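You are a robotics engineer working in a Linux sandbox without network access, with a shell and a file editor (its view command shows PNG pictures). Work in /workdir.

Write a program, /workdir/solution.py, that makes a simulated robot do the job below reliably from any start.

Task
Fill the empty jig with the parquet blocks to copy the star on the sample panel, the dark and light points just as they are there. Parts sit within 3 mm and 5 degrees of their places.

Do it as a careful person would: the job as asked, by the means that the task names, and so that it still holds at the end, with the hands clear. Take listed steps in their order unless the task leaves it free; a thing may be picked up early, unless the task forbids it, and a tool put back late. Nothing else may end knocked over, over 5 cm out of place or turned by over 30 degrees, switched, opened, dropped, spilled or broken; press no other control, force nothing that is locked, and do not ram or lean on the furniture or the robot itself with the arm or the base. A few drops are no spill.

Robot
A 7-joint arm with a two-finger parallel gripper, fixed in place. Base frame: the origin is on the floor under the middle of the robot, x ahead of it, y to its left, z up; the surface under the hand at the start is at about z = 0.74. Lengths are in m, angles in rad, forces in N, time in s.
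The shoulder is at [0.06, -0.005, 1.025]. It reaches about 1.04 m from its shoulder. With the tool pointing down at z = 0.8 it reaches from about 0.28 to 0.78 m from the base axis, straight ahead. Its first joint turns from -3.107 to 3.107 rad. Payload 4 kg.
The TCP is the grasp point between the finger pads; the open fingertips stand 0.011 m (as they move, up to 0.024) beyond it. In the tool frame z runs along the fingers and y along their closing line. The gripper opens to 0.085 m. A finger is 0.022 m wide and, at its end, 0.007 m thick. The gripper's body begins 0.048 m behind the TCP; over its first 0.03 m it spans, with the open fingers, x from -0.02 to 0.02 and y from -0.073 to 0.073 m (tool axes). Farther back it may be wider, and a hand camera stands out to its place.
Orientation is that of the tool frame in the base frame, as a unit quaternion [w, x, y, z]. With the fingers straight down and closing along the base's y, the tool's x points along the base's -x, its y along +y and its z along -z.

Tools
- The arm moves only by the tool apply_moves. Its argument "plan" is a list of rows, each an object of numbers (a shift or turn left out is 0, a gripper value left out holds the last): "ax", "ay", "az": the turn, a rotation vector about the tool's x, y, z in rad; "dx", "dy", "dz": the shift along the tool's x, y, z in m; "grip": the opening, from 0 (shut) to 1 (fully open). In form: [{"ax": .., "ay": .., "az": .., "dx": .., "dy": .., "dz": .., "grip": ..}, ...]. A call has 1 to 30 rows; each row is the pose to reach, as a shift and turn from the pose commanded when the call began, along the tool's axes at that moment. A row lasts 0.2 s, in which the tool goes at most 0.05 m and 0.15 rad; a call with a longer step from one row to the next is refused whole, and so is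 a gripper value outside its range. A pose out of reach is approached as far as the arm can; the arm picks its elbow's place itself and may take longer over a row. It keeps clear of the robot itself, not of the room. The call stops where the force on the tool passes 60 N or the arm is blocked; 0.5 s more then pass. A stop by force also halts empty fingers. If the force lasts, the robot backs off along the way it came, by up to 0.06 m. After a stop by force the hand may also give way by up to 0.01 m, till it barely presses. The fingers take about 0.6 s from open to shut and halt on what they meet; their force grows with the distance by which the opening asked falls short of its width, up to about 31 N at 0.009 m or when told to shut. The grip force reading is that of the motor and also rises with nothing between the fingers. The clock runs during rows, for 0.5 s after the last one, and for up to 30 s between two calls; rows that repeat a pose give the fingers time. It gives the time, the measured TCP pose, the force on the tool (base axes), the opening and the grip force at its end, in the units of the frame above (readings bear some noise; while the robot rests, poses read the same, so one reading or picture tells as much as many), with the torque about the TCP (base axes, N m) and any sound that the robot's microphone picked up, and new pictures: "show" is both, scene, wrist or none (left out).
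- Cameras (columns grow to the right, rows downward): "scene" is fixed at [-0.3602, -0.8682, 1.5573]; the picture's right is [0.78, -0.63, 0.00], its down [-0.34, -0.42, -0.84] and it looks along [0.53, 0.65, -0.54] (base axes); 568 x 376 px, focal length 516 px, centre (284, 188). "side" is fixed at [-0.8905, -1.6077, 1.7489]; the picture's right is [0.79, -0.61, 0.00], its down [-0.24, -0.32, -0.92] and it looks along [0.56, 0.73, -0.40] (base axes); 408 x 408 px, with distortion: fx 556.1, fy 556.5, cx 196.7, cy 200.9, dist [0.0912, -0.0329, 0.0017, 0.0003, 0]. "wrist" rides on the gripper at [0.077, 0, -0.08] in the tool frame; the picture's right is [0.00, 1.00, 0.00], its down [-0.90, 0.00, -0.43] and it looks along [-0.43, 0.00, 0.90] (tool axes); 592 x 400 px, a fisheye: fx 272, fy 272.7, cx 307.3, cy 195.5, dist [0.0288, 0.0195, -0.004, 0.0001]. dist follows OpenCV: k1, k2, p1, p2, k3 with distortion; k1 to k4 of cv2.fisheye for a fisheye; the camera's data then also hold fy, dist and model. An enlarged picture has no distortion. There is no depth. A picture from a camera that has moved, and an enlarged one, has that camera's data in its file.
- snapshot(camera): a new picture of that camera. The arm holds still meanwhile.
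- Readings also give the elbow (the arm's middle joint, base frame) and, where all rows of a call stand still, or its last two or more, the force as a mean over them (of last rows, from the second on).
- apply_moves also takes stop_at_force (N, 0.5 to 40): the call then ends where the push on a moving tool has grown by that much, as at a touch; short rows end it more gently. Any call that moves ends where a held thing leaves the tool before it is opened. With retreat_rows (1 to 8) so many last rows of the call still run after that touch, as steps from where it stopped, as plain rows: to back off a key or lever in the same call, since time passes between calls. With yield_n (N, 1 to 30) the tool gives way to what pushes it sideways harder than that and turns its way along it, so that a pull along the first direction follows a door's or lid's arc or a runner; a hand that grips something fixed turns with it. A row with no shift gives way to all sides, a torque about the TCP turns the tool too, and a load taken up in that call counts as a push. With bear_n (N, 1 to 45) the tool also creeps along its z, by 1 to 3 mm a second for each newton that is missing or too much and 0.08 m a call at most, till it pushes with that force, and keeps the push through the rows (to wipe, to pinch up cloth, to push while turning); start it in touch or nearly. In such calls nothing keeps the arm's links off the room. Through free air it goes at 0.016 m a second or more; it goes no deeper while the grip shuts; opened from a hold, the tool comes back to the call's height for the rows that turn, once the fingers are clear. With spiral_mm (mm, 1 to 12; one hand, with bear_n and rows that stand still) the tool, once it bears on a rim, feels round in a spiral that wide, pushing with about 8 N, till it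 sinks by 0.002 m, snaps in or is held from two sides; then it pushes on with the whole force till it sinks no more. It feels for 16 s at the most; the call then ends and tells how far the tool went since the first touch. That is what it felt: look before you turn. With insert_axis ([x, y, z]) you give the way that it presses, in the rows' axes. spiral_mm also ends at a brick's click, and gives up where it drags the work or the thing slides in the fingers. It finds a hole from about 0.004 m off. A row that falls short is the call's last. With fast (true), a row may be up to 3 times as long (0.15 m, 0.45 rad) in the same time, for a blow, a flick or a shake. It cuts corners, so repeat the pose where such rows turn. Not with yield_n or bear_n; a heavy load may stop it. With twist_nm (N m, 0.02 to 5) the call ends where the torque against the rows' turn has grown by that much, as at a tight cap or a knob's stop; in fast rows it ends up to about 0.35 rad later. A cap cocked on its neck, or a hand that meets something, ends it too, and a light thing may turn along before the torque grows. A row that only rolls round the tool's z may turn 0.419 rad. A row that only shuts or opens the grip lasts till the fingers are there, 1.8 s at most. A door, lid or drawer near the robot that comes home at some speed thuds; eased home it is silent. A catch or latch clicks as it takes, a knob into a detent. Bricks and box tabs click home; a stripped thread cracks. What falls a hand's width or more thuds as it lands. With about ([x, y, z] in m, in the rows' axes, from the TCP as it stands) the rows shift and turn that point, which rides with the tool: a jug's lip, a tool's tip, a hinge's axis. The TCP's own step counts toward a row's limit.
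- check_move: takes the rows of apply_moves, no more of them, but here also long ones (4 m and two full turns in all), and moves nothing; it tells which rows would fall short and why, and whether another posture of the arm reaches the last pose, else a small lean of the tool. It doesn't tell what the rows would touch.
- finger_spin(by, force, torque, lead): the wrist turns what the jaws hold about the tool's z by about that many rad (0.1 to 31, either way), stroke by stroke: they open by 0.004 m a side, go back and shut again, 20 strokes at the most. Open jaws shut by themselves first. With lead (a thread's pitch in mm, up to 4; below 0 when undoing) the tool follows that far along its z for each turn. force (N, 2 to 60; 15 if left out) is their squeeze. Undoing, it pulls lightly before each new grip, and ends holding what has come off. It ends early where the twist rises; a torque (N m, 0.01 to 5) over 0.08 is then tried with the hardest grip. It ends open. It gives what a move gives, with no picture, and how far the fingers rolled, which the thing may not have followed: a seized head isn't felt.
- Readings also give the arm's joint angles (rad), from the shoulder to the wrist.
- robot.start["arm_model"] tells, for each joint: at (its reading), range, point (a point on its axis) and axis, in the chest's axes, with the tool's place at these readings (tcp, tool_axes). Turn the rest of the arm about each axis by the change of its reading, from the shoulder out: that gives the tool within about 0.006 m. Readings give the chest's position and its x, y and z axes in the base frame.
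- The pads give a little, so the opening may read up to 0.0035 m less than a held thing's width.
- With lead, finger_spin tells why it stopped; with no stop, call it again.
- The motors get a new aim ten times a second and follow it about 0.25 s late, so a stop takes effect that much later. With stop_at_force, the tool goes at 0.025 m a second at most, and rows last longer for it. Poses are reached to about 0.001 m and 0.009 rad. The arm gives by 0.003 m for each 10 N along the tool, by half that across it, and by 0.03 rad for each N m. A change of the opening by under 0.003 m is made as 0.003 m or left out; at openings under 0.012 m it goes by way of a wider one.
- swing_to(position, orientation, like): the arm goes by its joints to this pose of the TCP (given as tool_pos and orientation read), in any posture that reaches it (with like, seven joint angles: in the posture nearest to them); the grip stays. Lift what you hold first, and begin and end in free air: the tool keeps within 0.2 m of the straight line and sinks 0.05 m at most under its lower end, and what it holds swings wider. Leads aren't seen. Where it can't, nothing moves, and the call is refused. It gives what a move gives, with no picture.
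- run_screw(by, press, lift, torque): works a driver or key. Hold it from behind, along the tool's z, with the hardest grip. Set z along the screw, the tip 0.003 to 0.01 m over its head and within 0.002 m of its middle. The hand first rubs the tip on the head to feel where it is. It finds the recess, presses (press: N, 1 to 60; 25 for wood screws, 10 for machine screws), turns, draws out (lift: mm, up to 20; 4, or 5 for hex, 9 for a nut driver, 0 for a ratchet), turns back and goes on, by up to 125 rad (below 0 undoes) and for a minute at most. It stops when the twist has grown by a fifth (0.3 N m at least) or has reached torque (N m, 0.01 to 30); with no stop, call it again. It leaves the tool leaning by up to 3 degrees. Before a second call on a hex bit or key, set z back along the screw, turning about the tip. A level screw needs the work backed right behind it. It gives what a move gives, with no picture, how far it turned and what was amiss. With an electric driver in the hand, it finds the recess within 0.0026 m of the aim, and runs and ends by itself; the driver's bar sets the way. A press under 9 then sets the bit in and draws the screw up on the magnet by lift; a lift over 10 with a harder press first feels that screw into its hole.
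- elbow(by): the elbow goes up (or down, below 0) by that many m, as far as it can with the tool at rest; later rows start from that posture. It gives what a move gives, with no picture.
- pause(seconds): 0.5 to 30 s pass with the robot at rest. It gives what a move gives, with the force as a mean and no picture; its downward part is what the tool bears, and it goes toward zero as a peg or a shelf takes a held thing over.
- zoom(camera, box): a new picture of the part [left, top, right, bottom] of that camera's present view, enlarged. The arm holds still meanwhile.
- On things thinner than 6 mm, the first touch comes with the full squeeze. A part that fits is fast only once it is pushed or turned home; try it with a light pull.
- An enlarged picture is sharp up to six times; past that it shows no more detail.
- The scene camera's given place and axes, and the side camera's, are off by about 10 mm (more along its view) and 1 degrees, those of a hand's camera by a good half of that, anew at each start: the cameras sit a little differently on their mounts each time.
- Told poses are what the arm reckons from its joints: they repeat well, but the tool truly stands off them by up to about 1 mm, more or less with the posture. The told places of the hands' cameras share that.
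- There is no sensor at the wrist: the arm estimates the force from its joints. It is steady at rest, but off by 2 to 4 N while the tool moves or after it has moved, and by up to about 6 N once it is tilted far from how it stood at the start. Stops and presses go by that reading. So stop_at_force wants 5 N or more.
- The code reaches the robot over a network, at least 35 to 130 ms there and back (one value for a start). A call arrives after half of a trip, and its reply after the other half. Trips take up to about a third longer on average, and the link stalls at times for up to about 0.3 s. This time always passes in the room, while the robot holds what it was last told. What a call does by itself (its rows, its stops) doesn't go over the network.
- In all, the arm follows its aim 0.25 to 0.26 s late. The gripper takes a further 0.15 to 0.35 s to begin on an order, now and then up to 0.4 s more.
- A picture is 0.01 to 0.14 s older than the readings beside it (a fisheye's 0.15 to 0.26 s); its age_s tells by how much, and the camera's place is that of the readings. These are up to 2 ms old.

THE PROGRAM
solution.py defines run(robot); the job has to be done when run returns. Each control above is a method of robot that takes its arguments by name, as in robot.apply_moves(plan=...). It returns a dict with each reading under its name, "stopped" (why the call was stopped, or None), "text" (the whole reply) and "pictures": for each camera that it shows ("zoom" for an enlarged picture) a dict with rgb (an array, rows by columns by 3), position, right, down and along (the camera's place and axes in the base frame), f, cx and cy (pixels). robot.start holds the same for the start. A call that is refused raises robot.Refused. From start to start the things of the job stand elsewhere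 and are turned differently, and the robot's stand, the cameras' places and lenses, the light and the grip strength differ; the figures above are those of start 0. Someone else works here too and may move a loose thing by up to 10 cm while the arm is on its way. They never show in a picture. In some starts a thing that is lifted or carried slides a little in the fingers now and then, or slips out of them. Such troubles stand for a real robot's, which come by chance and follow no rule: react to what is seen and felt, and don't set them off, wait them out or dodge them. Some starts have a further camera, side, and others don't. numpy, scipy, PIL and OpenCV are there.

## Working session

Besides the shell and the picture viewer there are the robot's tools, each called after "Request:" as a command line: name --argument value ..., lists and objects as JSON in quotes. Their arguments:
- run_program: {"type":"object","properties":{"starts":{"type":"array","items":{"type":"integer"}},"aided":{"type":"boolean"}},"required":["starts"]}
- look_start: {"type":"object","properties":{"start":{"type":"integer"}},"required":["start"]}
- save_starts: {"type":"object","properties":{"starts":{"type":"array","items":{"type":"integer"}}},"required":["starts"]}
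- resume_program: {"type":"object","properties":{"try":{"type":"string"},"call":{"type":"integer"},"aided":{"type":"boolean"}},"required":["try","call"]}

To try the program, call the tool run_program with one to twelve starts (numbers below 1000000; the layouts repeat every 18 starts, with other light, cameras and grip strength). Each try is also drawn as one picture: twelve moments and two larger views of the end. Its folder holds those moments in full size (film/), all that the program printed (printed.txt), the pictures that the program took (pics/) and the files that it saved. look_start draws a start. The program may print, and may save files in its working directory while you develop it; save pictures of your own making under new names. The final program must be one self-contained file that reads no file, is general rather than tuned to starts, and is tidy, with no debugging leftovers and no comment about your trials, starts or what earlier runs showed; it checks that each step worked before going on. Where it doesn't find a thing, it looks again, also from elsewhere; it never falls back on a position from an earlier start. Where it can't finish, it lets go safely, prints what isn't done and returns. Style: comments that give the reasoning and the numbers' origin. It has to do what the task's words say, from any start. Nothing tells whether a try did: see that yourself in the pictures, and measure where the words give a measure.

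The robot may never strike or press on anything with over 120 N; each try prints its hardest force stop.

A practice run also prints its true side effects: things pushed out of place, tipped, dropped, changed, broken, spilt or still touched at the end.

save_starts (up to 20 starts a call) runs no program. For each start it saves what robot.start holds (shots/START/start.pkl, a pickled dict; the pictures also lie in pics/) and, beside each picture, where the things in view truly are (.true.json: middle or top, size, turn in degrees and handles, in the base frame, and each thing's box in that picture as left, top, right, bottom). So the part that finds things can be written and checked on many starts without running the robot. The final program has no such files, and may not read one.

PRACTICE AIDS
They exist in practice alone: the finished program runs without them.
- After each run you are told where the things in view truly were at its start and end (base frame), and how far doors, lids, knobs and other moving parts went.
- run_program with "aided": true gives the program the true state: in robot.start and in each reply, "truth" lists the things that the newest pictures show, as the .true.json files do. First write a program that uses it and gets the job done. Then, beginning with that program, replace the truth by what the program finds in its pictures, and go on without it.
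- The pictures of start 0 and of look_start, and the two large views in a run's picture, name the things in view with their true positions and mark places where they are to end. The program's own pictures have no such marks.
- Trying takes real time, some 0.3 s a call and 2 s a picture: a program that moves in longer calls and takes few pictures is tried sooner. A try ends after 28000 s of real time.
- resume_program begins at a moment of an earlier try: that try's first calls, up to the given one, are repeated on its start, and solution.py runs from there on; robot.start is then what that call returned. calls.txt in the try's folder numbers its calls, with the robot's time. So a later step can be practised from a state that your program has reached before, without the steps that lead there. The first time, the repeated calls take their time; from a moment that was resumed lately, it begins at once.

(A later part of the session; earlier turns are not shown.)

View /workdir/view/scene1.png

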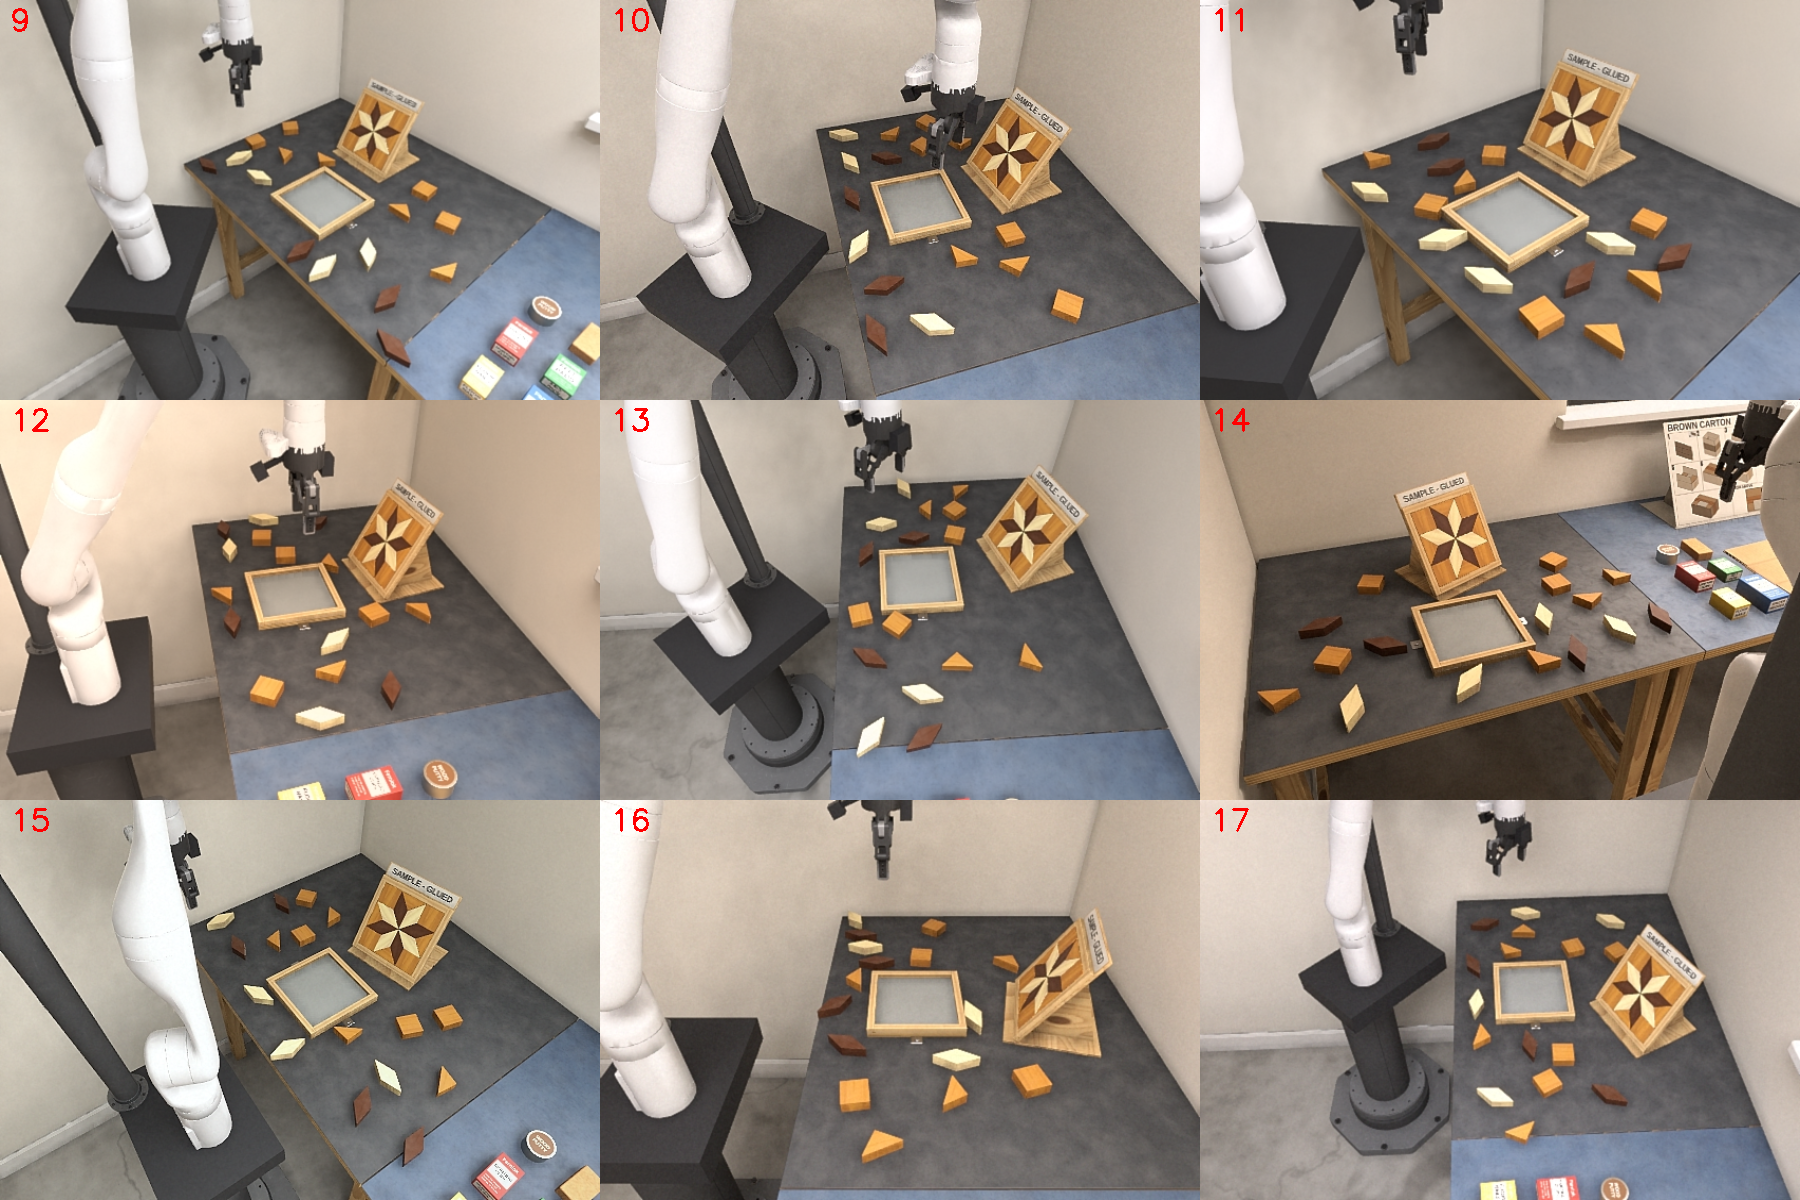

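```bash
cd /workdir; cat > dev/truth2.py <<'E'
import json, glob, numpy as np
for s in range(18):
    th={}
    for f in glob.glob(f'shots/{s}/pics/*.true.json'):
        d=json.load(open(f))
        for t in d['things']:
            th[(t['name'],tuple(t['centre']))]=t
    out=[]
    for t in th.values():
        x,y,_=t['centre']; r=np.hypot(x-0.06,y); b=np.degrees(np.arctan2(y,x-0.06))
        if r>0.70 or r<0.28:
            out.append((round(r,3),t['name'].split()[1][:3],int(b),int((t['yaw']-b+90)%180-90)))
    print(s,[f'{r} {n} b{b} rel{y}' for r,n,b,y in sorted(out)])
E
python3 dev/truth2.py
```

```text
0 ['0.246 dia b-3 rel30', '0.709 squ b26 rel-49']
1 ['0.752 dia b99 rel40', '0.797 tri b90 rel-50', '0.844 squ b76 rel-53', '0.85 squ b84 rel0']
2 ['0.241 dia b3 rel-22', '0.276 dia b-14 rel-77', '0.705 squ b32 rel-32', '0.755 squ b39 rel-3']
3 ['0.765 tri b43 rel58', '0.773 dia b58 rel82', '0.797 tri b49 rel66', '0.887 squ b39 rel-62']
4 ['0.275 dia b27 rel-40', '0.707 dia b37 rel75', '0.779 tri b45 rel-40', '0.83 squ b37 rel-60']
5 ['0.727 tri b45 rel-44', '0.747 dia b29 rel46', '0.79 squ b36 rel-62', '0.808 tri b48 rel62', '0.859 squ b41 rel27']
6 ['0.7 tri b-1 rel-60', '0.704 dia b-10 rel-34', '0.721 squ b-44 rel0', '0.724 dia b7 rel15', '0.781 tri b-16 rel-2', '0.825 squ b-9 rel-47', '0.869 squ b-4 rel-65']
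7 ['0.72 dia b82 rel38', '0.721 tri b41 rel86', '0.826 squ b77 rel20', '0.837 dia b83 rel37']
8 ['0.193 dia b23 rel-36', '0.209 dia b-23 rel-6', '0.28 tri b11 rel-88', '0.726 squ b38 rel-31', '0.827 squ b42 rel-41']
9 ['0.708 tri b2 rel-69', '0.766 squ b15 rel44', '0.769 squ b25 rel-64']
10 ['0.727 squ b23 rel69', '0.735 tri b69 rel47', '0.753 squ b81 rel-5']
11 ['0.716 squ b21 rel35', '0.719 dia b14 rel-63']
12 ['0.741 tri b5 rel25', '0.753 dia b53 rel14', '0.807 dia b41 rel78']
13 ['0.703 tri b36 rel28', '0.707 dia b95 rel-25', '0.734 squ b79 rel-84', '0.81 tri b84 rel-84']
14 ['0.703 squ b38 rel-69', '0.717 tri b48 rel-62', '0.757 squ b-9 rel36', '0.805 dia b34 rel-19', '0.862 squ b22 rel-45']
15 ['0.242 dia b14 rel71', '0.702 tri b31 rel-71', '0.715 dia b45 rel-47', '0.755 squ b39 rel-2']
16 ['0.702 dia b66 rel-35', '0.786 squ b49 rel-84', '0.812 tri b31 rel19']
17 ['0.731 squ b48 rel-63', '0.759 dia b59 rel44', '0.763 dia b9 rel-89']
```

```bash
cd /workdir; cat > dev/base0.py <<'E'
import numpy as np, cv2, pickle, time
from scipy.spatial.transform import Rotation as Rot

def qmat(q): return Rot.from_quat([q[1],q[2],q[3],q[0]]).as_matrix()
def down(yaw):
    c,s=np.cos(yaw),np.sin(yaw)
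    return np.array([[c,s,0],[s,-c,0],[0,0,-1.0]])
class Arm:
    def __init__(s,robot):
        s.r=robot; s.take(robot.start); s.log=[]
    def take(s,rep):
        s.rep=rep; s.p=np.array(rep['tool_pos']); s.R=qmat(rep['orientation']); return rep
    def go(s,p,R,grip=None,step=0.04,hold=0,**kw):
        d=s.R.T@(np.array(p)-s.p); w=Rot.from_matrix(s.R.T@R).as_rotvec()
        n=max(1,int(np.ceil(max(np.linalg.norm(d)/step,np.linalg.norm(w)/0.14))))
        rows=[]
        for i in list(range(1,n+1))+[n]*hold:
            a=i/n; row=dict(zip(['dx','dy','dz','ax','ay','az'],map(float,np.r_[d*a,w*a])))
            if grip is not None: row['grip']=grip
            rows.append(row)
        rep=s.take(s.r.apply_moves(plan=rows,**kw))
        print('go',np.round(p,4),'err mm',np.round((s.p-p)*1000,2),'deg',np.round(np.degrees(Rot.from_matrix(s.R@R.T).as_rotvec()),2),rep['stopped'],'q',rep['joint angles'],'F',rep['force'],'w',rep['width'],'t',rep['t'])
        return rep
    def snap(s,cam='wrist',tag=''):
        rep=s.r.snapshot(camera=cam); s.log.append((tag,cam,s.p,s.R,rep)); return rep
    def zoom(s,box,cam='wrist',tag=''):
        rep=s.r.zoom(camera=cam,box=box); s.log.append((tag,'zoom',s.p,s.R,rep)); return rep
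    def save(s): pickle.dump(s.log,open('log.pkl','wb'))
E
cat dev/base0.py > solution.py; cat >> solution.py <<'E'
def run(robot):
    a=Arm(robot)
    r=a.zoom([320,20,420,130],'scene'); print(r['text']); print(r.keys()); print({k:(v.shape if k=='rgb' else v) for k,v in r['pictures']['zoom'].items()})
    a.zoom([220,90,290,170],'side')
    r=a.snap(); print(r['text'])
    r=a.zoom([320,50,500,230]);  print({k:(v.shape if k=='rgb' else v) for k,v in r['pictures']['zoom'].items()})
    r=a.zoom([0,0,592,400]);  print({k:(v.shape if k=='rgb' else v) for k,v in r['pictures']['zoom'].items()})
    J=np.array([0.45,0.02,0.95])
    a.go([0.44,-0.1,1.05],down(np.radians(-120)))
    a.go([0.44,0.02,1.05],down(np.radians(-90)))
    a.go([0.44,0.02,1.05],down(np.radians(-90)))
    a.snap(); a.zoom([320,20,420,130],'scene')
    a.go([0.44,0.02,0.9],down(np.radians(-90)))
    a.go([0.44,0.02,0.9],down(np.radians(-90)))
    a.go([0.44,0.02,0.9],down(np.radians(-90)))
    a.snap(); a.zoom([150,0,450,300])
    a.go([0.44,0.02,0.82],down(np.radians(-90)))
    a.go([0.44,0.02,0.82],down(np.radians(-90)))
    a.snap(); a.zoom([150,0,450,300]); a.zoom([280,110,400,230],'scene')
    a.go([0.44,0.02,0.82],down(np.radians(-90)),grip=0.42,hold=5)
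    a.snap(); a.zoom([200,150,420,330])
    a.go([0.44,0.02,0.9],down(np.radians(-90)),grip=1)
    a.go([0.44,0.02,0.9],down(np.radians(0)),grip=1)
    a.snap(); a.zoom([280,60,420,200],'scene'); a.zoom([190,120,280,220],'side')
    r=robot.check_move(plan=[dict(dx=0.2),dict(dx=0.3),dict(dx=0.4),dict(az=3.0),dict(az=3.3)]); print(r)
    a.save()
E
```

```text
(no output)
```

Request:
run_program --starts '[0]' --aided true

```text
start 0: the program ran to its end; ended at 16 s after 29 calls; force stops 0; side effects: none; picture: runs/003_start0/film.png
truly, at the start (base frame, m): walnut diamond middle [0.446, 0.192, 0.751], turned 77.0 degrees; maple diamond middle [0.449, -0.183, 0.751], turned -165.0 degrees; walnut diamond middle [0.413, -0.415, 0.751], turned -118.0 degrees; maple diamond middle [0.326, 0.269, 0.751], turned -74.0 degrees; walnut diamond middle [0.306, -0.013, 0.751], turned -153.0 degrees; maple diamond middle [0.336, -0.217, 0.751], turned -96.0 degrees; walnut diamond middle [0.302, -0.412, 0.751], turned 7.0 degrees; maple diamond middle [0.455, 0.367, 0.751], turned 92.0 degrees; oak triangle middle [0.559, 0.138, 0.751], turned 43.0 degrees; oak triangle middle [0.632, -0.158, 0.751], turned 169.0 degrees; oak triangle middle [0.68, 0.203, 0.751], turned -126.0 degrees; oak triangle middle [0.517, -0.342, 0.751], turned -179.0 degrees; oak square middle [0.694, 0.317, 0.751], turned -23.0 degrees; oak square middle [0.549, -0.157, 0.751], turned 41.0 degrees; oak square middle [0.593, 0.352, 0.751], turned -149.0 degrees; oak square middle [0.727, -0.18, 0.751], turned 142.0 degrees
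truly, at the end (base frame, m): walnut diamond middle [0.446, 0.192, 0.751], turned 77.0 degrees; maple diamond middle [0.449, -0.183, 0.751], turned -165.0 degrees; walnut diamond middle [0.413, -0.415, 0.751], turned -118.0 degrees; maple diamond middle [0.326, 0.269, 0.751], turned -74.0 degrees; walnut diamond middle [0.306, -0.013, 0.751], turned -153.0 degrees; maple diamond middle [0.336, -0.217, 0.751], turned -96.0 degrees; walnut diamond middle [0.302, -0.412, 0.751], turned 7.0 degrees; maple diamond middle [0.455, 0.367, 0.751], turned 92.0 degrees; oak triangle middle [0.559, 0.138, 0.751], turned 43.0 degrees; oak triangle middle [0.632, -0.158, 0.751], turned 169.0 degrees; oak triangle middle [0.68, 0.203, 0.751], turned -126.0 degrees; oak triangle middle [0.517, -0.342, 0.751], turned -179.0 degrees; oak square middle [0.694, 0.317, 0.751], turned -23.0 degrees; oak square middle [0.549, -0.157, 0.751], turned 41.0 degrees; oak square middle [0.593, 0.352, 0.751], turned -149.0 degrees; oak square middle [0.727, -0.18, 0.751], turned 142.0 degrees
d fall short': 'row 3, 4 (row 3: joint 4 at its end (1 is at the shoulder); short by 0.068 m and 0.0 rad; another posture of the arm reaches the last pose)', 'truth': [{'name': 'walnut diamond', 'centre': [0.446, 0.192, 0.751], 'size': [0.039, 0.091, 0.022], 'yaw': 77.0, 'tilt': 0, 'foot_top_z': [0.74, 0.762]}, {'name': 'maple diamond', 'centre': [0.449, -0.183, 0.751], 'size': [0.039, 0.091, 0.022], 'yaw': -165.0, 'tilt': 0, 'foot_top_z': [0.74, 0.762]}, {'name': 'walnut diamond', 'centre': [0.413, -0.415, 0.751], 'size': [0.039, 0.091, 0.022], 'yaw': -118.0, 'tilt': 0, 'foot_top_z': [0.74, 0.762]}, {'name': 'maple diamond', 'centre': [0.326, 0.269, 0.751], 'size': [0.039, 0.091, 0.022], 'yaw': -74.0, 'tilt':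 0, 'foot_top_z': [0.74, 0.762]}, {'name': 'walnut diamond', 'centre': [0.306, -0.013, 0.751], 'size': [0.039, 0.091, 0.022], 'yaw': -153.0, 'tilt': 0, 'foot_top_z': [0.74, 0.762]}, {'name': 'maple diamond', 'centre': [0.336, -0.217, 0.751], 'size': [0.039, 0.091, 0.022], 'yaw': -96.0, 'tilt': 0, 'foot_top_z': [0.74, 0.762]}, {'name': 'walnut diamond', 'centre': [0.302, -0.412, 0.751], 'size': [0.039, 0.091, 0.022], 'yaw': 7.0, 'tilt': 0, 'foot_top_z': [0.74, 0.762]}, {'name': 'maple diamond', 'centre': [0.455, 0.367, 0.751], 'size': [0.039, 0.091, 0.022], 'yaw': 92.0, 'tilt': 0, 'foot_top_z': [0.74, 0.762]}, {'name': 'oak triangle', 'centre': [0.559, 0.138, 0.751], 'size': [0.035, 0.069, 0.022], 'yaw': 43.0, 'tilt': 0, 'foot_top_z': [0.74, 0.762]}, {'name': 'oak triangle', 'centre': [0.632, -0.158, 0.751], 'size': [0.035, 0.069, 0.022], 'yaw': 169.0, 'tilt': 0, 'foot_top_z': [0.74, 0.762]}, {'name': 'oak triangle', 'centre': [0.68, 0.203, 0.751], 'size': [0.035, 0.069, 0.022], 'yaw': -126.0, 'tilt': 0, 'foot_top_z': [0.74, 0.762]}, {'name': 'oak triangle', 'centre': [0.517, -0.342, 0.751], 'size': [0.035, 0.069, 0.022], 'yaw': -179.0, 'tilt': 0, 'foot_top_z': [0.74, 0.762]}, {'name': 'oak square', 'centre': [0.694, 0.317, 0.751], 'size': [0.051, 0.051, 0.022], 'yaw': -23.0, 'tilt': 0, 'foot_top_z': [0.74, 0.762]}, {'name': 'oak square', 'centre': [0.549, -0.157, 0.751], 'size': [0.051, 0.051, 0.022], 'yaw': 41.0, 'tilt': 0, 'foot_top_z': [0.74, 0.762]}, {'name': 'oak square', 'centre': [0.593, 0.352, 0.751], 'size': [0.051, 0.051, 0.022], 'yaw': -149.0, 'tilt': 0, 'foot_top_z': [0.74, 0.762]}, {'name': 'oak square', 'centre': [0.727, -0.18, 0.751], 'size': [0.051, 0.051, 0.022], 'yaw': 142.0, 'tilt': 0, 'foot_top_z': [0.74, 0.762]}], 'pictures': {}}
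```

```bash
cd /workdir; ls runs/003_start0 runs/003_start0/pics; cut -c1-600 runs/003_start0/printed.txt | grep -v "^truth"; cat runs/003_start0/calls.txt | cut -c1-150 | head -12
```

```text
runs/003_start0:
calls.txt
film
film.png
log.pkl
pics
printed.txt
solution.py

runs/003_start0/pics:
000_scene.json
000_scene.png
000_side.json
000_side.png
000_wrist.json
000_wrist.png
001_zoom.json
001_zoom.png
002_zoom.json
002_zoom.png
003_wrist.json
003_wrist.png
004_zoom.json
004_zoom.png
005_zoom.json
005_zoom.png
009_wrist.json
009_wrist.png
010_zoom.json
010_zoom.png
015_wrist.json
015_wrist.png
016_zoom.json
016_zoom.png
019_wrist.json
019_wrist.png
020_zoom.json
020_zoom.png
021_zoom.json
021_zoom.png
024_wrist.json
024_wrist.png
025_zoom.json
025_zoom.png
028_wrist.json
028_wrist.png
029_zoom.json
029_zoom.png
030_zoom.json
030_zoom.png
3.42 times; it has an f, cx and cy of its own
dict_keys(['stopped', 'text', '3.42 times; it has an f, cx and cy of its own', 'truth', 'pictures'])
{'position': array([-0.3602, -0.8682,  1.5573]), 'right': array([ 0.7787, -0.6274,  0.    ]), 'down': array([-0.3412, -0.4235, -0.8392]), 'along': array([ 0.5265,  0.6535, -0.5439]), 'f': 1765.6, 'cx': -10.0, 'cy': 574.3, 'age_s': 0.043, 'rgb': (376, 568, 3)}
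taken
{'position': array([ 0.3588, -0.1478,  1.1319]), 'right': array([3.8e-03, 1.0e+00, 3.0e-04]), 'down': array([ 0.9023, -0.0035,  0.431 ]), 'along': array([ 0.431 , -0.0015, -0.9023]), 'f': 671.0, 'cx': -31.6, 'cy': 480.2, 'age_s': 0.206, 'rgb': (592, 592, 3)}
{'position': array([ 0.3588, -0.1477,  1.1319]), 'right': array([3.8e-03, 1.0e+00, 3.0e-04]), 'down': array([ 0.9024, -0.0036,  0.4309]), 'along': array([ 0.4309, -0.0015, -0.9024]), 'f': 138.0, 'cx': 295.8, 'cy': 295.8, 'age_s': 0.21, 'rgb': (592, 592, 3)}
go [ 0.44 -0.1   1.05] err mm [-0.1 -0.2 -0.1] deg [-0.11  0.2   0.26] None q [-0.01, 0.211, 0.312, 1.613, -0.063, 1.33, -1.759] F [-1.5, 1.9, -0.6] w 0.0852 t 2.4
go [0.44 0.02 1.05] err mm [0.5 0.7 0.5] deg [-0.32 -0.16 -0.08] None q [0.171, 0.178, 0.141, 1.648, -0.021, 1.314, -1.6] F [-1.1, 1.0, 0.9] w 0.0852 t 3.8
go [0.44 0.02 1.05] err mm [-0.2 -0.2 -0.7] deg [ 0.49 -0.16 -0.16] None q [0.159, 0.178, 0.143, 1.651, -0.037, 1.312, -1.583] F [-0.1, 0.8, 1.2] w 0.0852 t 4.5
go [0.44 0.02 0.9 ] err mm [0.  0.  0.5] deg [-0.08  0.24 -0.08] None q [0.157, 0.356, 0.138, 1.946, -0.061, 0.848, -1.56] F [-0.3, 0.6, 0.8] w 0.0852 t 5.9
go [0.44 0.02 0.9 ] err mm [ 0.7 -0.8 -0.5] deg [-0.24  0.08 -0.08] None q [0.155, 0.358, 0.138, 1.946, -0.061, 0.845, -1.559] F [-0.6, 1.6, 0.7] w 0.0852 t 6.7
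go [0.44 0.02 0.9 ] err mm [-0.8  0.1  0.4] deg [ 0.24 -0.08 -0.16] None q [0.15, 0.351, 0.136, 1.955, -0.068, 0.838, -1.552] F [-2.1, 2.0, -0.5] w 0.0852 t 7.4
go [0.44 0.02 0.82] err mm [-0.1  0.1 -0.4] deg [ 0.24 -0.24  0.4 ] None q [0.131, 0.511, 0.115, 2.051, -0.11, 0.581, -1.503] F [-0.8, 1.3, -0.3] w 0.0852 t 8.8
go [0.44 0.02 0.82] err mm [0.6 0.4 0.6] deg [-0.24  0.08 -0.08] None q [0.143, 0.511, 0.126, 2.042, -0.105, 0.593, -1.52] F [-1.2, 0.4, -0.5] w 0.0852 t 9.6
go [0.44 0.02 0.82] err mm [-0.1  0.  -0.5] deg [-0.24  0.08 -0.08] None q [0.143, 0.515, 0.126, 2.044, -0.105, 0.592, -1.518] F [-0.5, 1.8, -0.8] w 0.0356 t 11.6
go [0.44 0.02 0.9 ] err mm [ 0.1 -0.5  0.8] deg [ 0.16 -0.32 -0.16] None q [0.164, 0.349, 0.154, 1.955, -0.077, 0.838, -1.541] F [-0.5, 1.8, -1.2] w 0.0848 t 13.3
go [0.44 0.02 0.9 ] err mm [-0.2  0.1 -0.4] deg [0.   0.23 0.34] None q [-0.129, 0.372, -0.234, 1.937, 0.112, 0.848, -0.159] F [0.0, 1.7, 0.4] w 0.0848 t 16.3
{'stopped': None, 'text': 'would fall short: row 3, 4 (row 3: joint 4 at its end (1 is at the shoulder); short by 0.068 m and 0.0 rad; another posture of the arm reaches the last pose)', 'would fall short': 'row 3, 4 (row 3: joint 4 at its end (1 is at the shoulder); short by 0.068 m and 0.0 rad; another posture of the arm reaches the last pose)', 'truth': [{'name': 'walnut diamond', 'centre': [0.446, 0.192, 0.751], 'size': [0.039, 0.091, 0.022], 'yaw': 77.0, 'tilt': 0, 'foot_top_z': [0.74, 0.762]}, {'name': 'maple diamond', 'centre': [0.449, -0.183, 0.751], 'size': [0.039, 0.091, 0.022], 'yaw
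1 0.1 s zoom
2 0.1 s zoom
3 0.1 s snapshot
4 0.2 s zoom
5 0.3 s zoom
6 2.4 s apply_moves
7 3.8 s apply_moves
8 4.5 s apply_moves
9 4.5 s snapshot
10 4.6 s zoom
11 5.9 s apply_moves
12 6.7 s apply_moves
```

View /workdir/runs/003_start0/film.png

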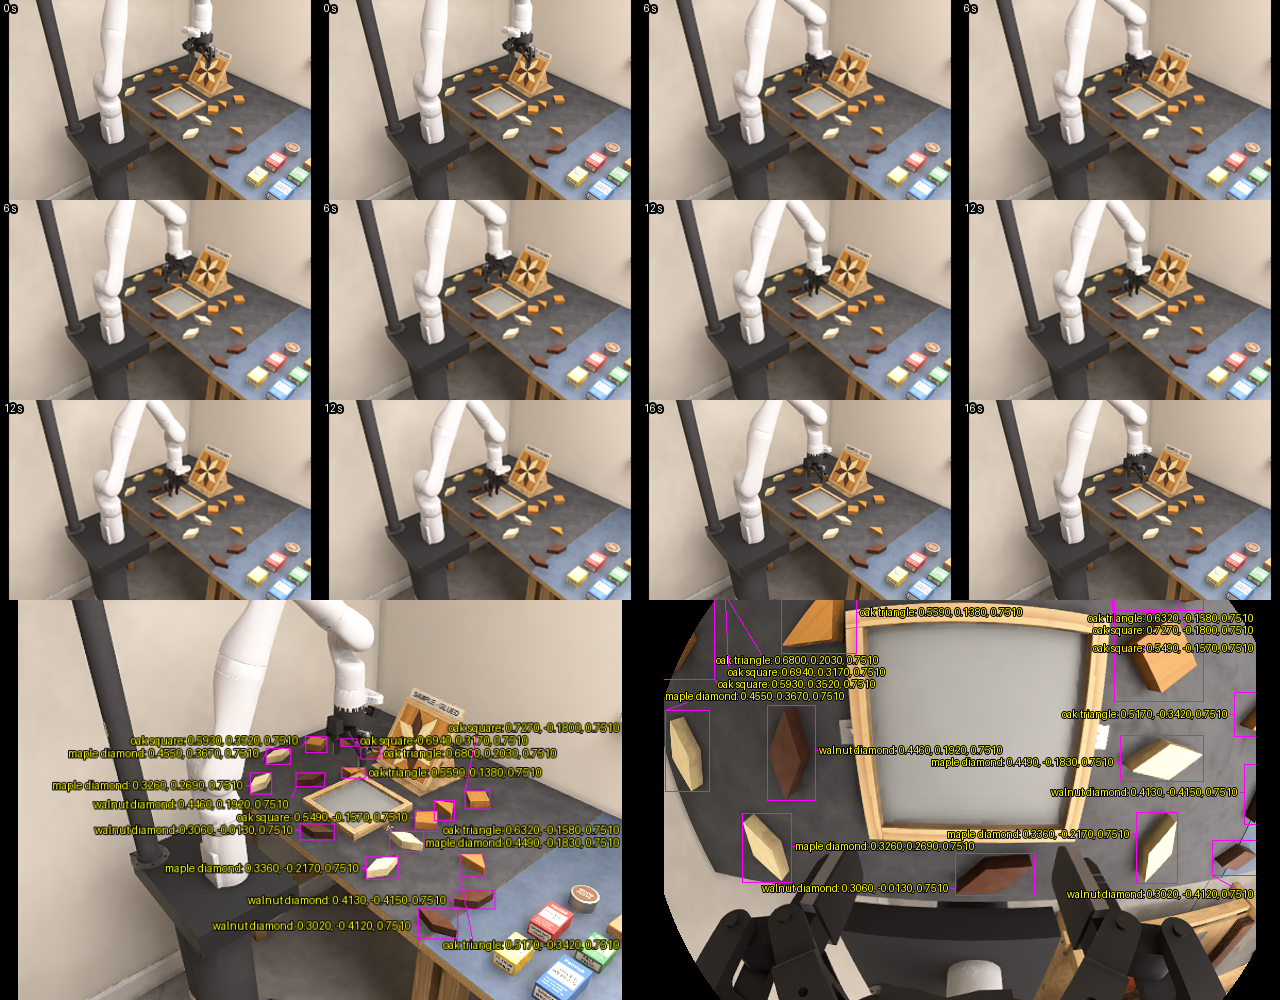

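```bash
cd /workdir; cat > dev/mont.py <<'E'
import sys, cv2, numpy as np
def mont(files,out,cols=3,W=600,H=600):
    ims=[]
    for f in files:
        im=cv2.imread(f) if isinstance(f,str) else f
        s=min(W/im.shape[1],H/im.shape[0]); im=cv2.resize(im,None,fx=s,fy=s,interpolation=cv2.INTER_CUBIC if s>1 else cv2.INTER_AREA)
        c=np.zeros((H,W,3),np.uint8); c[:im.shape[0],:im.shape[1]]=im[:H,:W]
        if isinstance(f,str): cv2.putText(c,f.split('/')[-1][:-4],(5,18),0,0.6,(0,255,0),1)
        ims.append(c)
    while len(ims)%cols: ims.append(np.zeros((H,W,3),np.uint8))
    cv2.imwrite(out,np.vstack([np.hstack(ims[i:i+cols]) for i in range(0,len(ims),cols)]))
if __name__=='__main__':
    import glob
    d=sys.argv[1]; cols=int(sys.argv[2]); W,H=map(int,sys.argv[3].split('x'))
    fs=[g for n in sys.argv[4:] for g in sorted(glob.glob(f'{d}/pics/{int(n):03d}_*.png'))]
    mont(fs,'view/m.png',cols,W,H)
E
python3 dev/mont.py runs/003_start0 3 592x592 1 2 4 16 20 25 21 29 30; cat runs/003_start0/pics/0{16,20,25}_zoom.json
```

```text
{"position": [0.4385, -0.0567, 0.98], "right": [-1.0, 0.0049, -0.0043], "down": [0.0026, 0.9006, 0.4347], "along": [0.006, 0.4347, -0.9006], "f": 403.8, "cx": 313.7, "cy": 399.9, "age_s": 0.188}{"position": [0.4403, -0.0564, 0.9007], "right": [-1.0, 0.0042, -0.0001], "down": [0.0037, 0.9035, 0.4285], "along": [0.0019, 0.4285, -0.9035], "f": 403.8, "cx": 313.7, "cy": 399.9, "age_s": 0.193}{"position": [0.44, -0.0563, 0.8995], "right": [-1.0, 0.0037, 0.0007], "down": [0.0036, 0.9036, 0.4284], "along": [0.001, 0.4284, -0.9036], "f": 641.5, "cx": 287.8, "cy": 171.8, "age_s": 0.2}
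```

View /workdir/view/m.png

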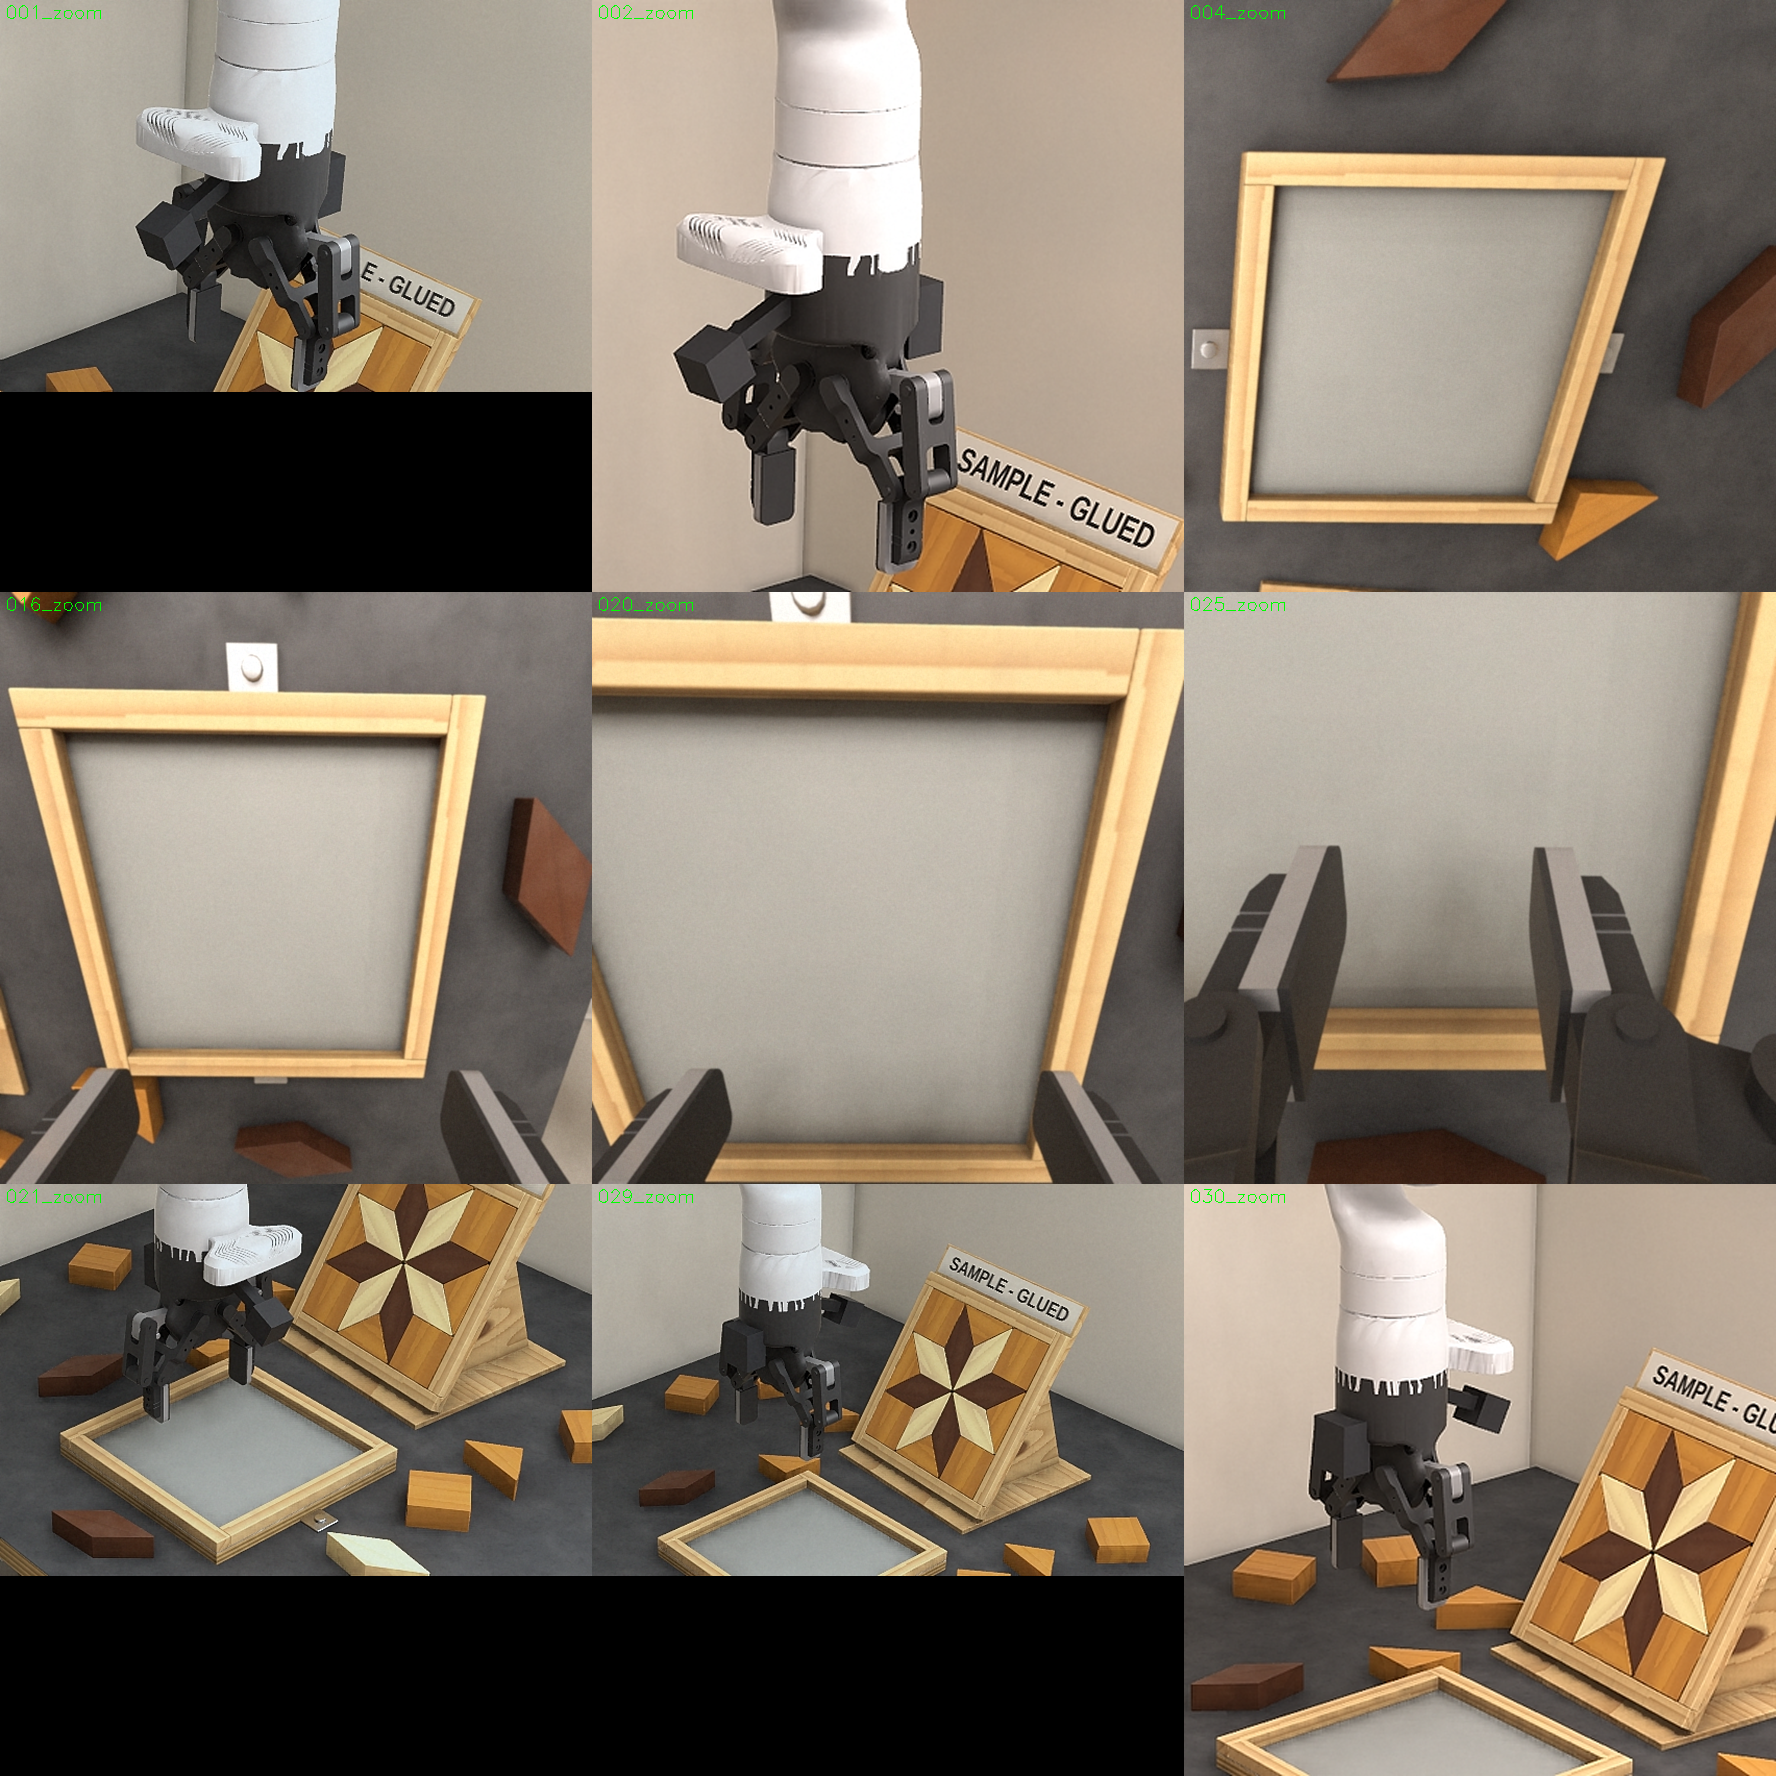

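```bash
cd /workdir; cat dev/base0.py > solution.py; cat >> solution.py <<'E'
def run(robot):
    a=Arm(robot)
    a.go([0.44,-0.1,1.05],down(np.radians(-120)))
    a.go([0.44,0.02,0.9],down(np.radians(-90)))
    C=[a.p.copy(),a.R.copy()]
    def rel(rows,**kw):
        rep=a.take(robot.apply_moves(plan=rows,**kw))
        r=rows[-1]
        C[0]=C[0]+C[1]@np.array([r.get(k,0) for k in ('dx','dy','dz')]); C[1]=C[1]@Rot.from_rotvec([r.get(k,0) for k in ('ax','ay','az')]).as_matrix()
        print(len(rows),r,kw,'err',np.round((a.p-C[0])*1000,2),np.round(np.degrees(Rot.from_matrix(a.R@C[1].T).as_rotvec()),2),rep['force'],rep['t'],rep['joint angles'])
    for i in range(3): rel([dict(dx=0)])
    for i in range(2): rel([dict(dx=0)]*6)
    for i in range(6): rel([dict(dx=0.0002)])
    for i in range(6): rel([dict(dx=-0.0005)])
    for i in range(4): rel([dict(dx=-0.0005)]*4)
    for i in range(6): rel([dict(dz=0.002)])
    for i in range(4): rel([dict(dz=0.005)])
    for i in range(4): rel([dict(dz=0.005)]*4)
    for i in range(3): rel([dict(dz=-0.02)]); rel([dict(dz=0.02)])
    for i in range(3): rel([dict(dz=-0.02)]); rel([dict(dz=0.02)],stop_at_force=8)
    for i in range(4): rel([dict(az=0.003)])
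    for i in range(4): rel([dict(az=-0.006)])
    rel([dict(grip=0.5)]); rel([dict(grip=0.6)]); rel([dict(grip=1)])
    # calibration views
    for yaw,z,off in [(-90,0.93,0.0),(-140,0.93,0),(-45,0.95,0),(0,0.93,0),(45,0.9,0),(90,0.93,0),(140,0.96,0),(90,0.86,0)]:
        R=down(np.radians(yaw)); 
        a.go(np.array([0.44,0.02,z])+R[:,0]*((z+0.08-0.75)*0.3-0.077),R)
        a.snap(); a.zoom([130,0,480,320])
    a.save()
E
```

```text
(no output)
```

Request:
run_program --starts '[0]'

```text
start 0: the program ran to its end; ended at 73 s after 84 calls; force stops 0; side effects: none; picture: runs/004_start0/film.png
truly, at the start (base frame, m): walnut diamond middle [0.446, 0.192, 0.751], turned 77.0 degrees; maple diamond middle [0.449, -0.183, 0.751], turned -165.0 degrees; walnut diamond middle [0.413, -0.415, 0.751], turned -118.0 degrees; maple diamond middle [0.326, 0.269, 0.751], turned -74.0 degrees; walnut diamond middle [0.306, -0.013, 0.751], turned -153.0 degrees; maple diamond middle [0.336, -0.217, 0.751], turned -96.0 degrees; walnut diamond middle [0.302, -0.412, 0.751], turned 7.0 degrees; maple diamond middle [0.455, 0.367, 0.751], turned 92.0 degrees; oak triangle middle [0.559, 0.138, 0.751], turned 43.0 degrees; oak triangle middle [0.632, -0.158, 0.751], turned 169.0 degrees; oak triangle middle [0.68, 0.203, 0.751], turned -126.0 degrees; oak triangle middle [0.517, -0.342, 0.751], turned -179.0 degrees; oak square middle [0.694, 0.317, 0.751], turned -23.0 degrees; oak square middle [0.549, -0.157, 0.751], turned 41.0 degrees; oak square middle [0.593, 0.352, 0.751], turned -149.0 degrees; oak square middle [0.727, -0.18, 0.751], turned 142.0 degrees
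truly, at the end (base frame, m): walnut diamond middle [0.446, 0.192, 0.751], turned 77.0 degrees; maple diamond middle [0.449, -0.183, 0.751], turned -165.0 degrees; walnut diamond middle [0.413, -0.415, 0.751], turned -118.0 degrees; maple diamond middle [0.326, 0.269, 0.751], turned -74.0 degrees; walnut diamond middle [0.306, -0.013, 0.751], turned -153.0 degrees; maple diamond middle [0.336, -0.217, 0.751], turned -96.0 degrees; walnut diamond middle [0.302, -0.412, 0.751], turned 7.0 degrees; maple diamond middle [0.455, 0.367, 0.751], turned 92.0 degrees; oak triangle middle [0.559, 0.138, 0.751], turned 43.0 degrees; oak triangle middle [0.632, -0.158, 0.751], turned 169.0 degrees; oak triangle middle [0.68, 0.203, 0.751], turned -126.0 degrees; oak triangle middle [0.517, -0.342, 0.751], turned -179.0 degrees; oak square middle [0.694, 0.317, 0.751], turned -23.0 degrees; oak square middle [0.549, -0.157, 0.751], turned 41.0 degrees; oak square middle [0.593, 0.352, 0.751], turned -149.0 degrees; oak square middle [0.727, -0.18, 0.751], turned 142.0 degrees
4] 49.5 [0.145, 0.452, 0.119, 2.018, -0.089, 0.67, -1.548]
1 {'az': 0.003} {} err [-0.31  0.33  0.09] [ 0.08 -0.08 -0.28] [0.3, 1.5, -0.2] 50.3 [0.147, 0.452, 0.119, 2.018, -0.091, 0.67, -1.553]
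1 {'az': -0.006} {} err [-0.31  0.43  0.09] [ 0.08 -0.08 -0.3 ] [-0.5, 1.3, -0.1] 51.0 [0.145, 0.452, 0.119, 2.018, -0.089, 0.672, -1.548]
1 {'az': -0.006} {} err [-0.31  0.43  0.09] [ 0.08 -0.08  0.  ] [-0.7, 1.4, 0.5] 51.8 [0.143, 0.452, 0.115, 2.018, -0.087, 0.672, -1.541]
1 {'az': -0.006} {} err [-0.31  0.43  0.09] [ 0.08 -0.08 -0.51] [-0.7, 1.4, 0.5] 52.5 [0.143, 0.452, 0.115, 2.018, -0.087, 0.672, -1.541]
1 {'az': -0.006} {} err [-0.31  0.43  0.09] [ 0.08 -0.08 -0.36] [-0.9, 2.4, -0.2] 53.2 [0.141, 0.452, 0.113, 2.018, -0.086, 0.672, -1.534]
1 {'grip': 0.5} {} err [-0.31  0.43  0.09] [ 0.08 -0.08 -0.36] [-0.9, 2.4, -0.2] 54.6 [0.141, 0.452, 0.113, 2.018, -0.087, 0.672, -1.534]
1 {'grip': 0.6} {} err [-0.31  0.43  0.09] [ 0.08 -0.08 -0.36] [-0.9, 2.4, -0.2] 55.7 [0.141, 0.452, 0.113, 2.018, -0.086, 0.672, -1.534]
1 {'grip': 1} {} err [-0.31  0.43  0.19] [ 0.08 -0.08 -0.36] [-0.9, 2.4, -0.2] 56.9 [0.141, 0.452, 0.113, 2.018, -0.086, 0.672, -1.534]
go [0.44  0.019 0.93 ] err mm [ 0.2 -1.3  0.6] deg [ 0.16  0.   -0.16] None q [0.154, 0.304, 0.145, 1.901, -0.058, 0.939, -1.555] F [-0.7, 1.1, 0.0] w 0.0852 t 58.0
go [0.4392 0.0194 0.93  ] err mm [-0.13  1.14 -0.9 ] deg [-0.43 -0.16  0.24] None q [0.316, 0.309, 0.332, 1.913, -0.115, 0.935, -2.368] F [-0.8, 2.5, 0.0] w 0.0852 t 60.1
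go [0.4449 0.0151 0.95  ] err mm [ 0.15 -0.35 -0.2 ] deg [ 0.34  0.23 -0.03] None q [0.044, 0.291, 0.016, 1.845, -0.012, 1.009, -0.805] F [-1.7, 0.5, -0.2] w 0.0852 t 63.3
go [0.441 0.02  0.93 ] err mm [-0.3  0.4  0.7] deg [-0.34  0.11  0.34] None q [-0.054, 0.316, -0.138, 1.888, 0.058, 0.942, -0.105] F [-0.5, 2.8, 0.3] w 0.0852 t 65.2
go [0.4343 0.0143 0.9   ] err mm [ 0.26 -0.34 -0.3 ] deg [ 0.04 -0.11 -0.33] None q [-0.225, 0.37, -0.337, 1.955, 0.161, 0.84, 0.581] F [-0.3, 0.6, 0.1] w 0.0852 t 67.0
go [0.44  0.021 0.93 ] err mm [-0.2  0.3  0.6] deg [ 0.24 -0.08  0.16] None q [-0.365, 0.36, -0.543, 1.885, 0.22, 0.955, 1.297] F [-0.7, 0.2, 2.0] w 0.0852 t 68.9
go [0.4323 0.0264 0.96  ] err mm [-0.34 -0.33 -0.7 ] deg [ 0.07 -0.15 -0.13] None q [-0.522, 0.346, -0.771, 1.85, 0.276, 1.052, 2.086] F [-0.7, 0.8, -0.2] w 0.0852 t 71.0
go [ 0.44 -0.    0.86] err mm [ 0.3 -0.2  0.1] deg [-0.41  0.24 -0.16] None q [-0.325, 0.476, -0.442, 1.983, 0.3, 0.75, 1.271] F [-0.8, 1.3, 0.4] w 0.0852 t 73.0
```

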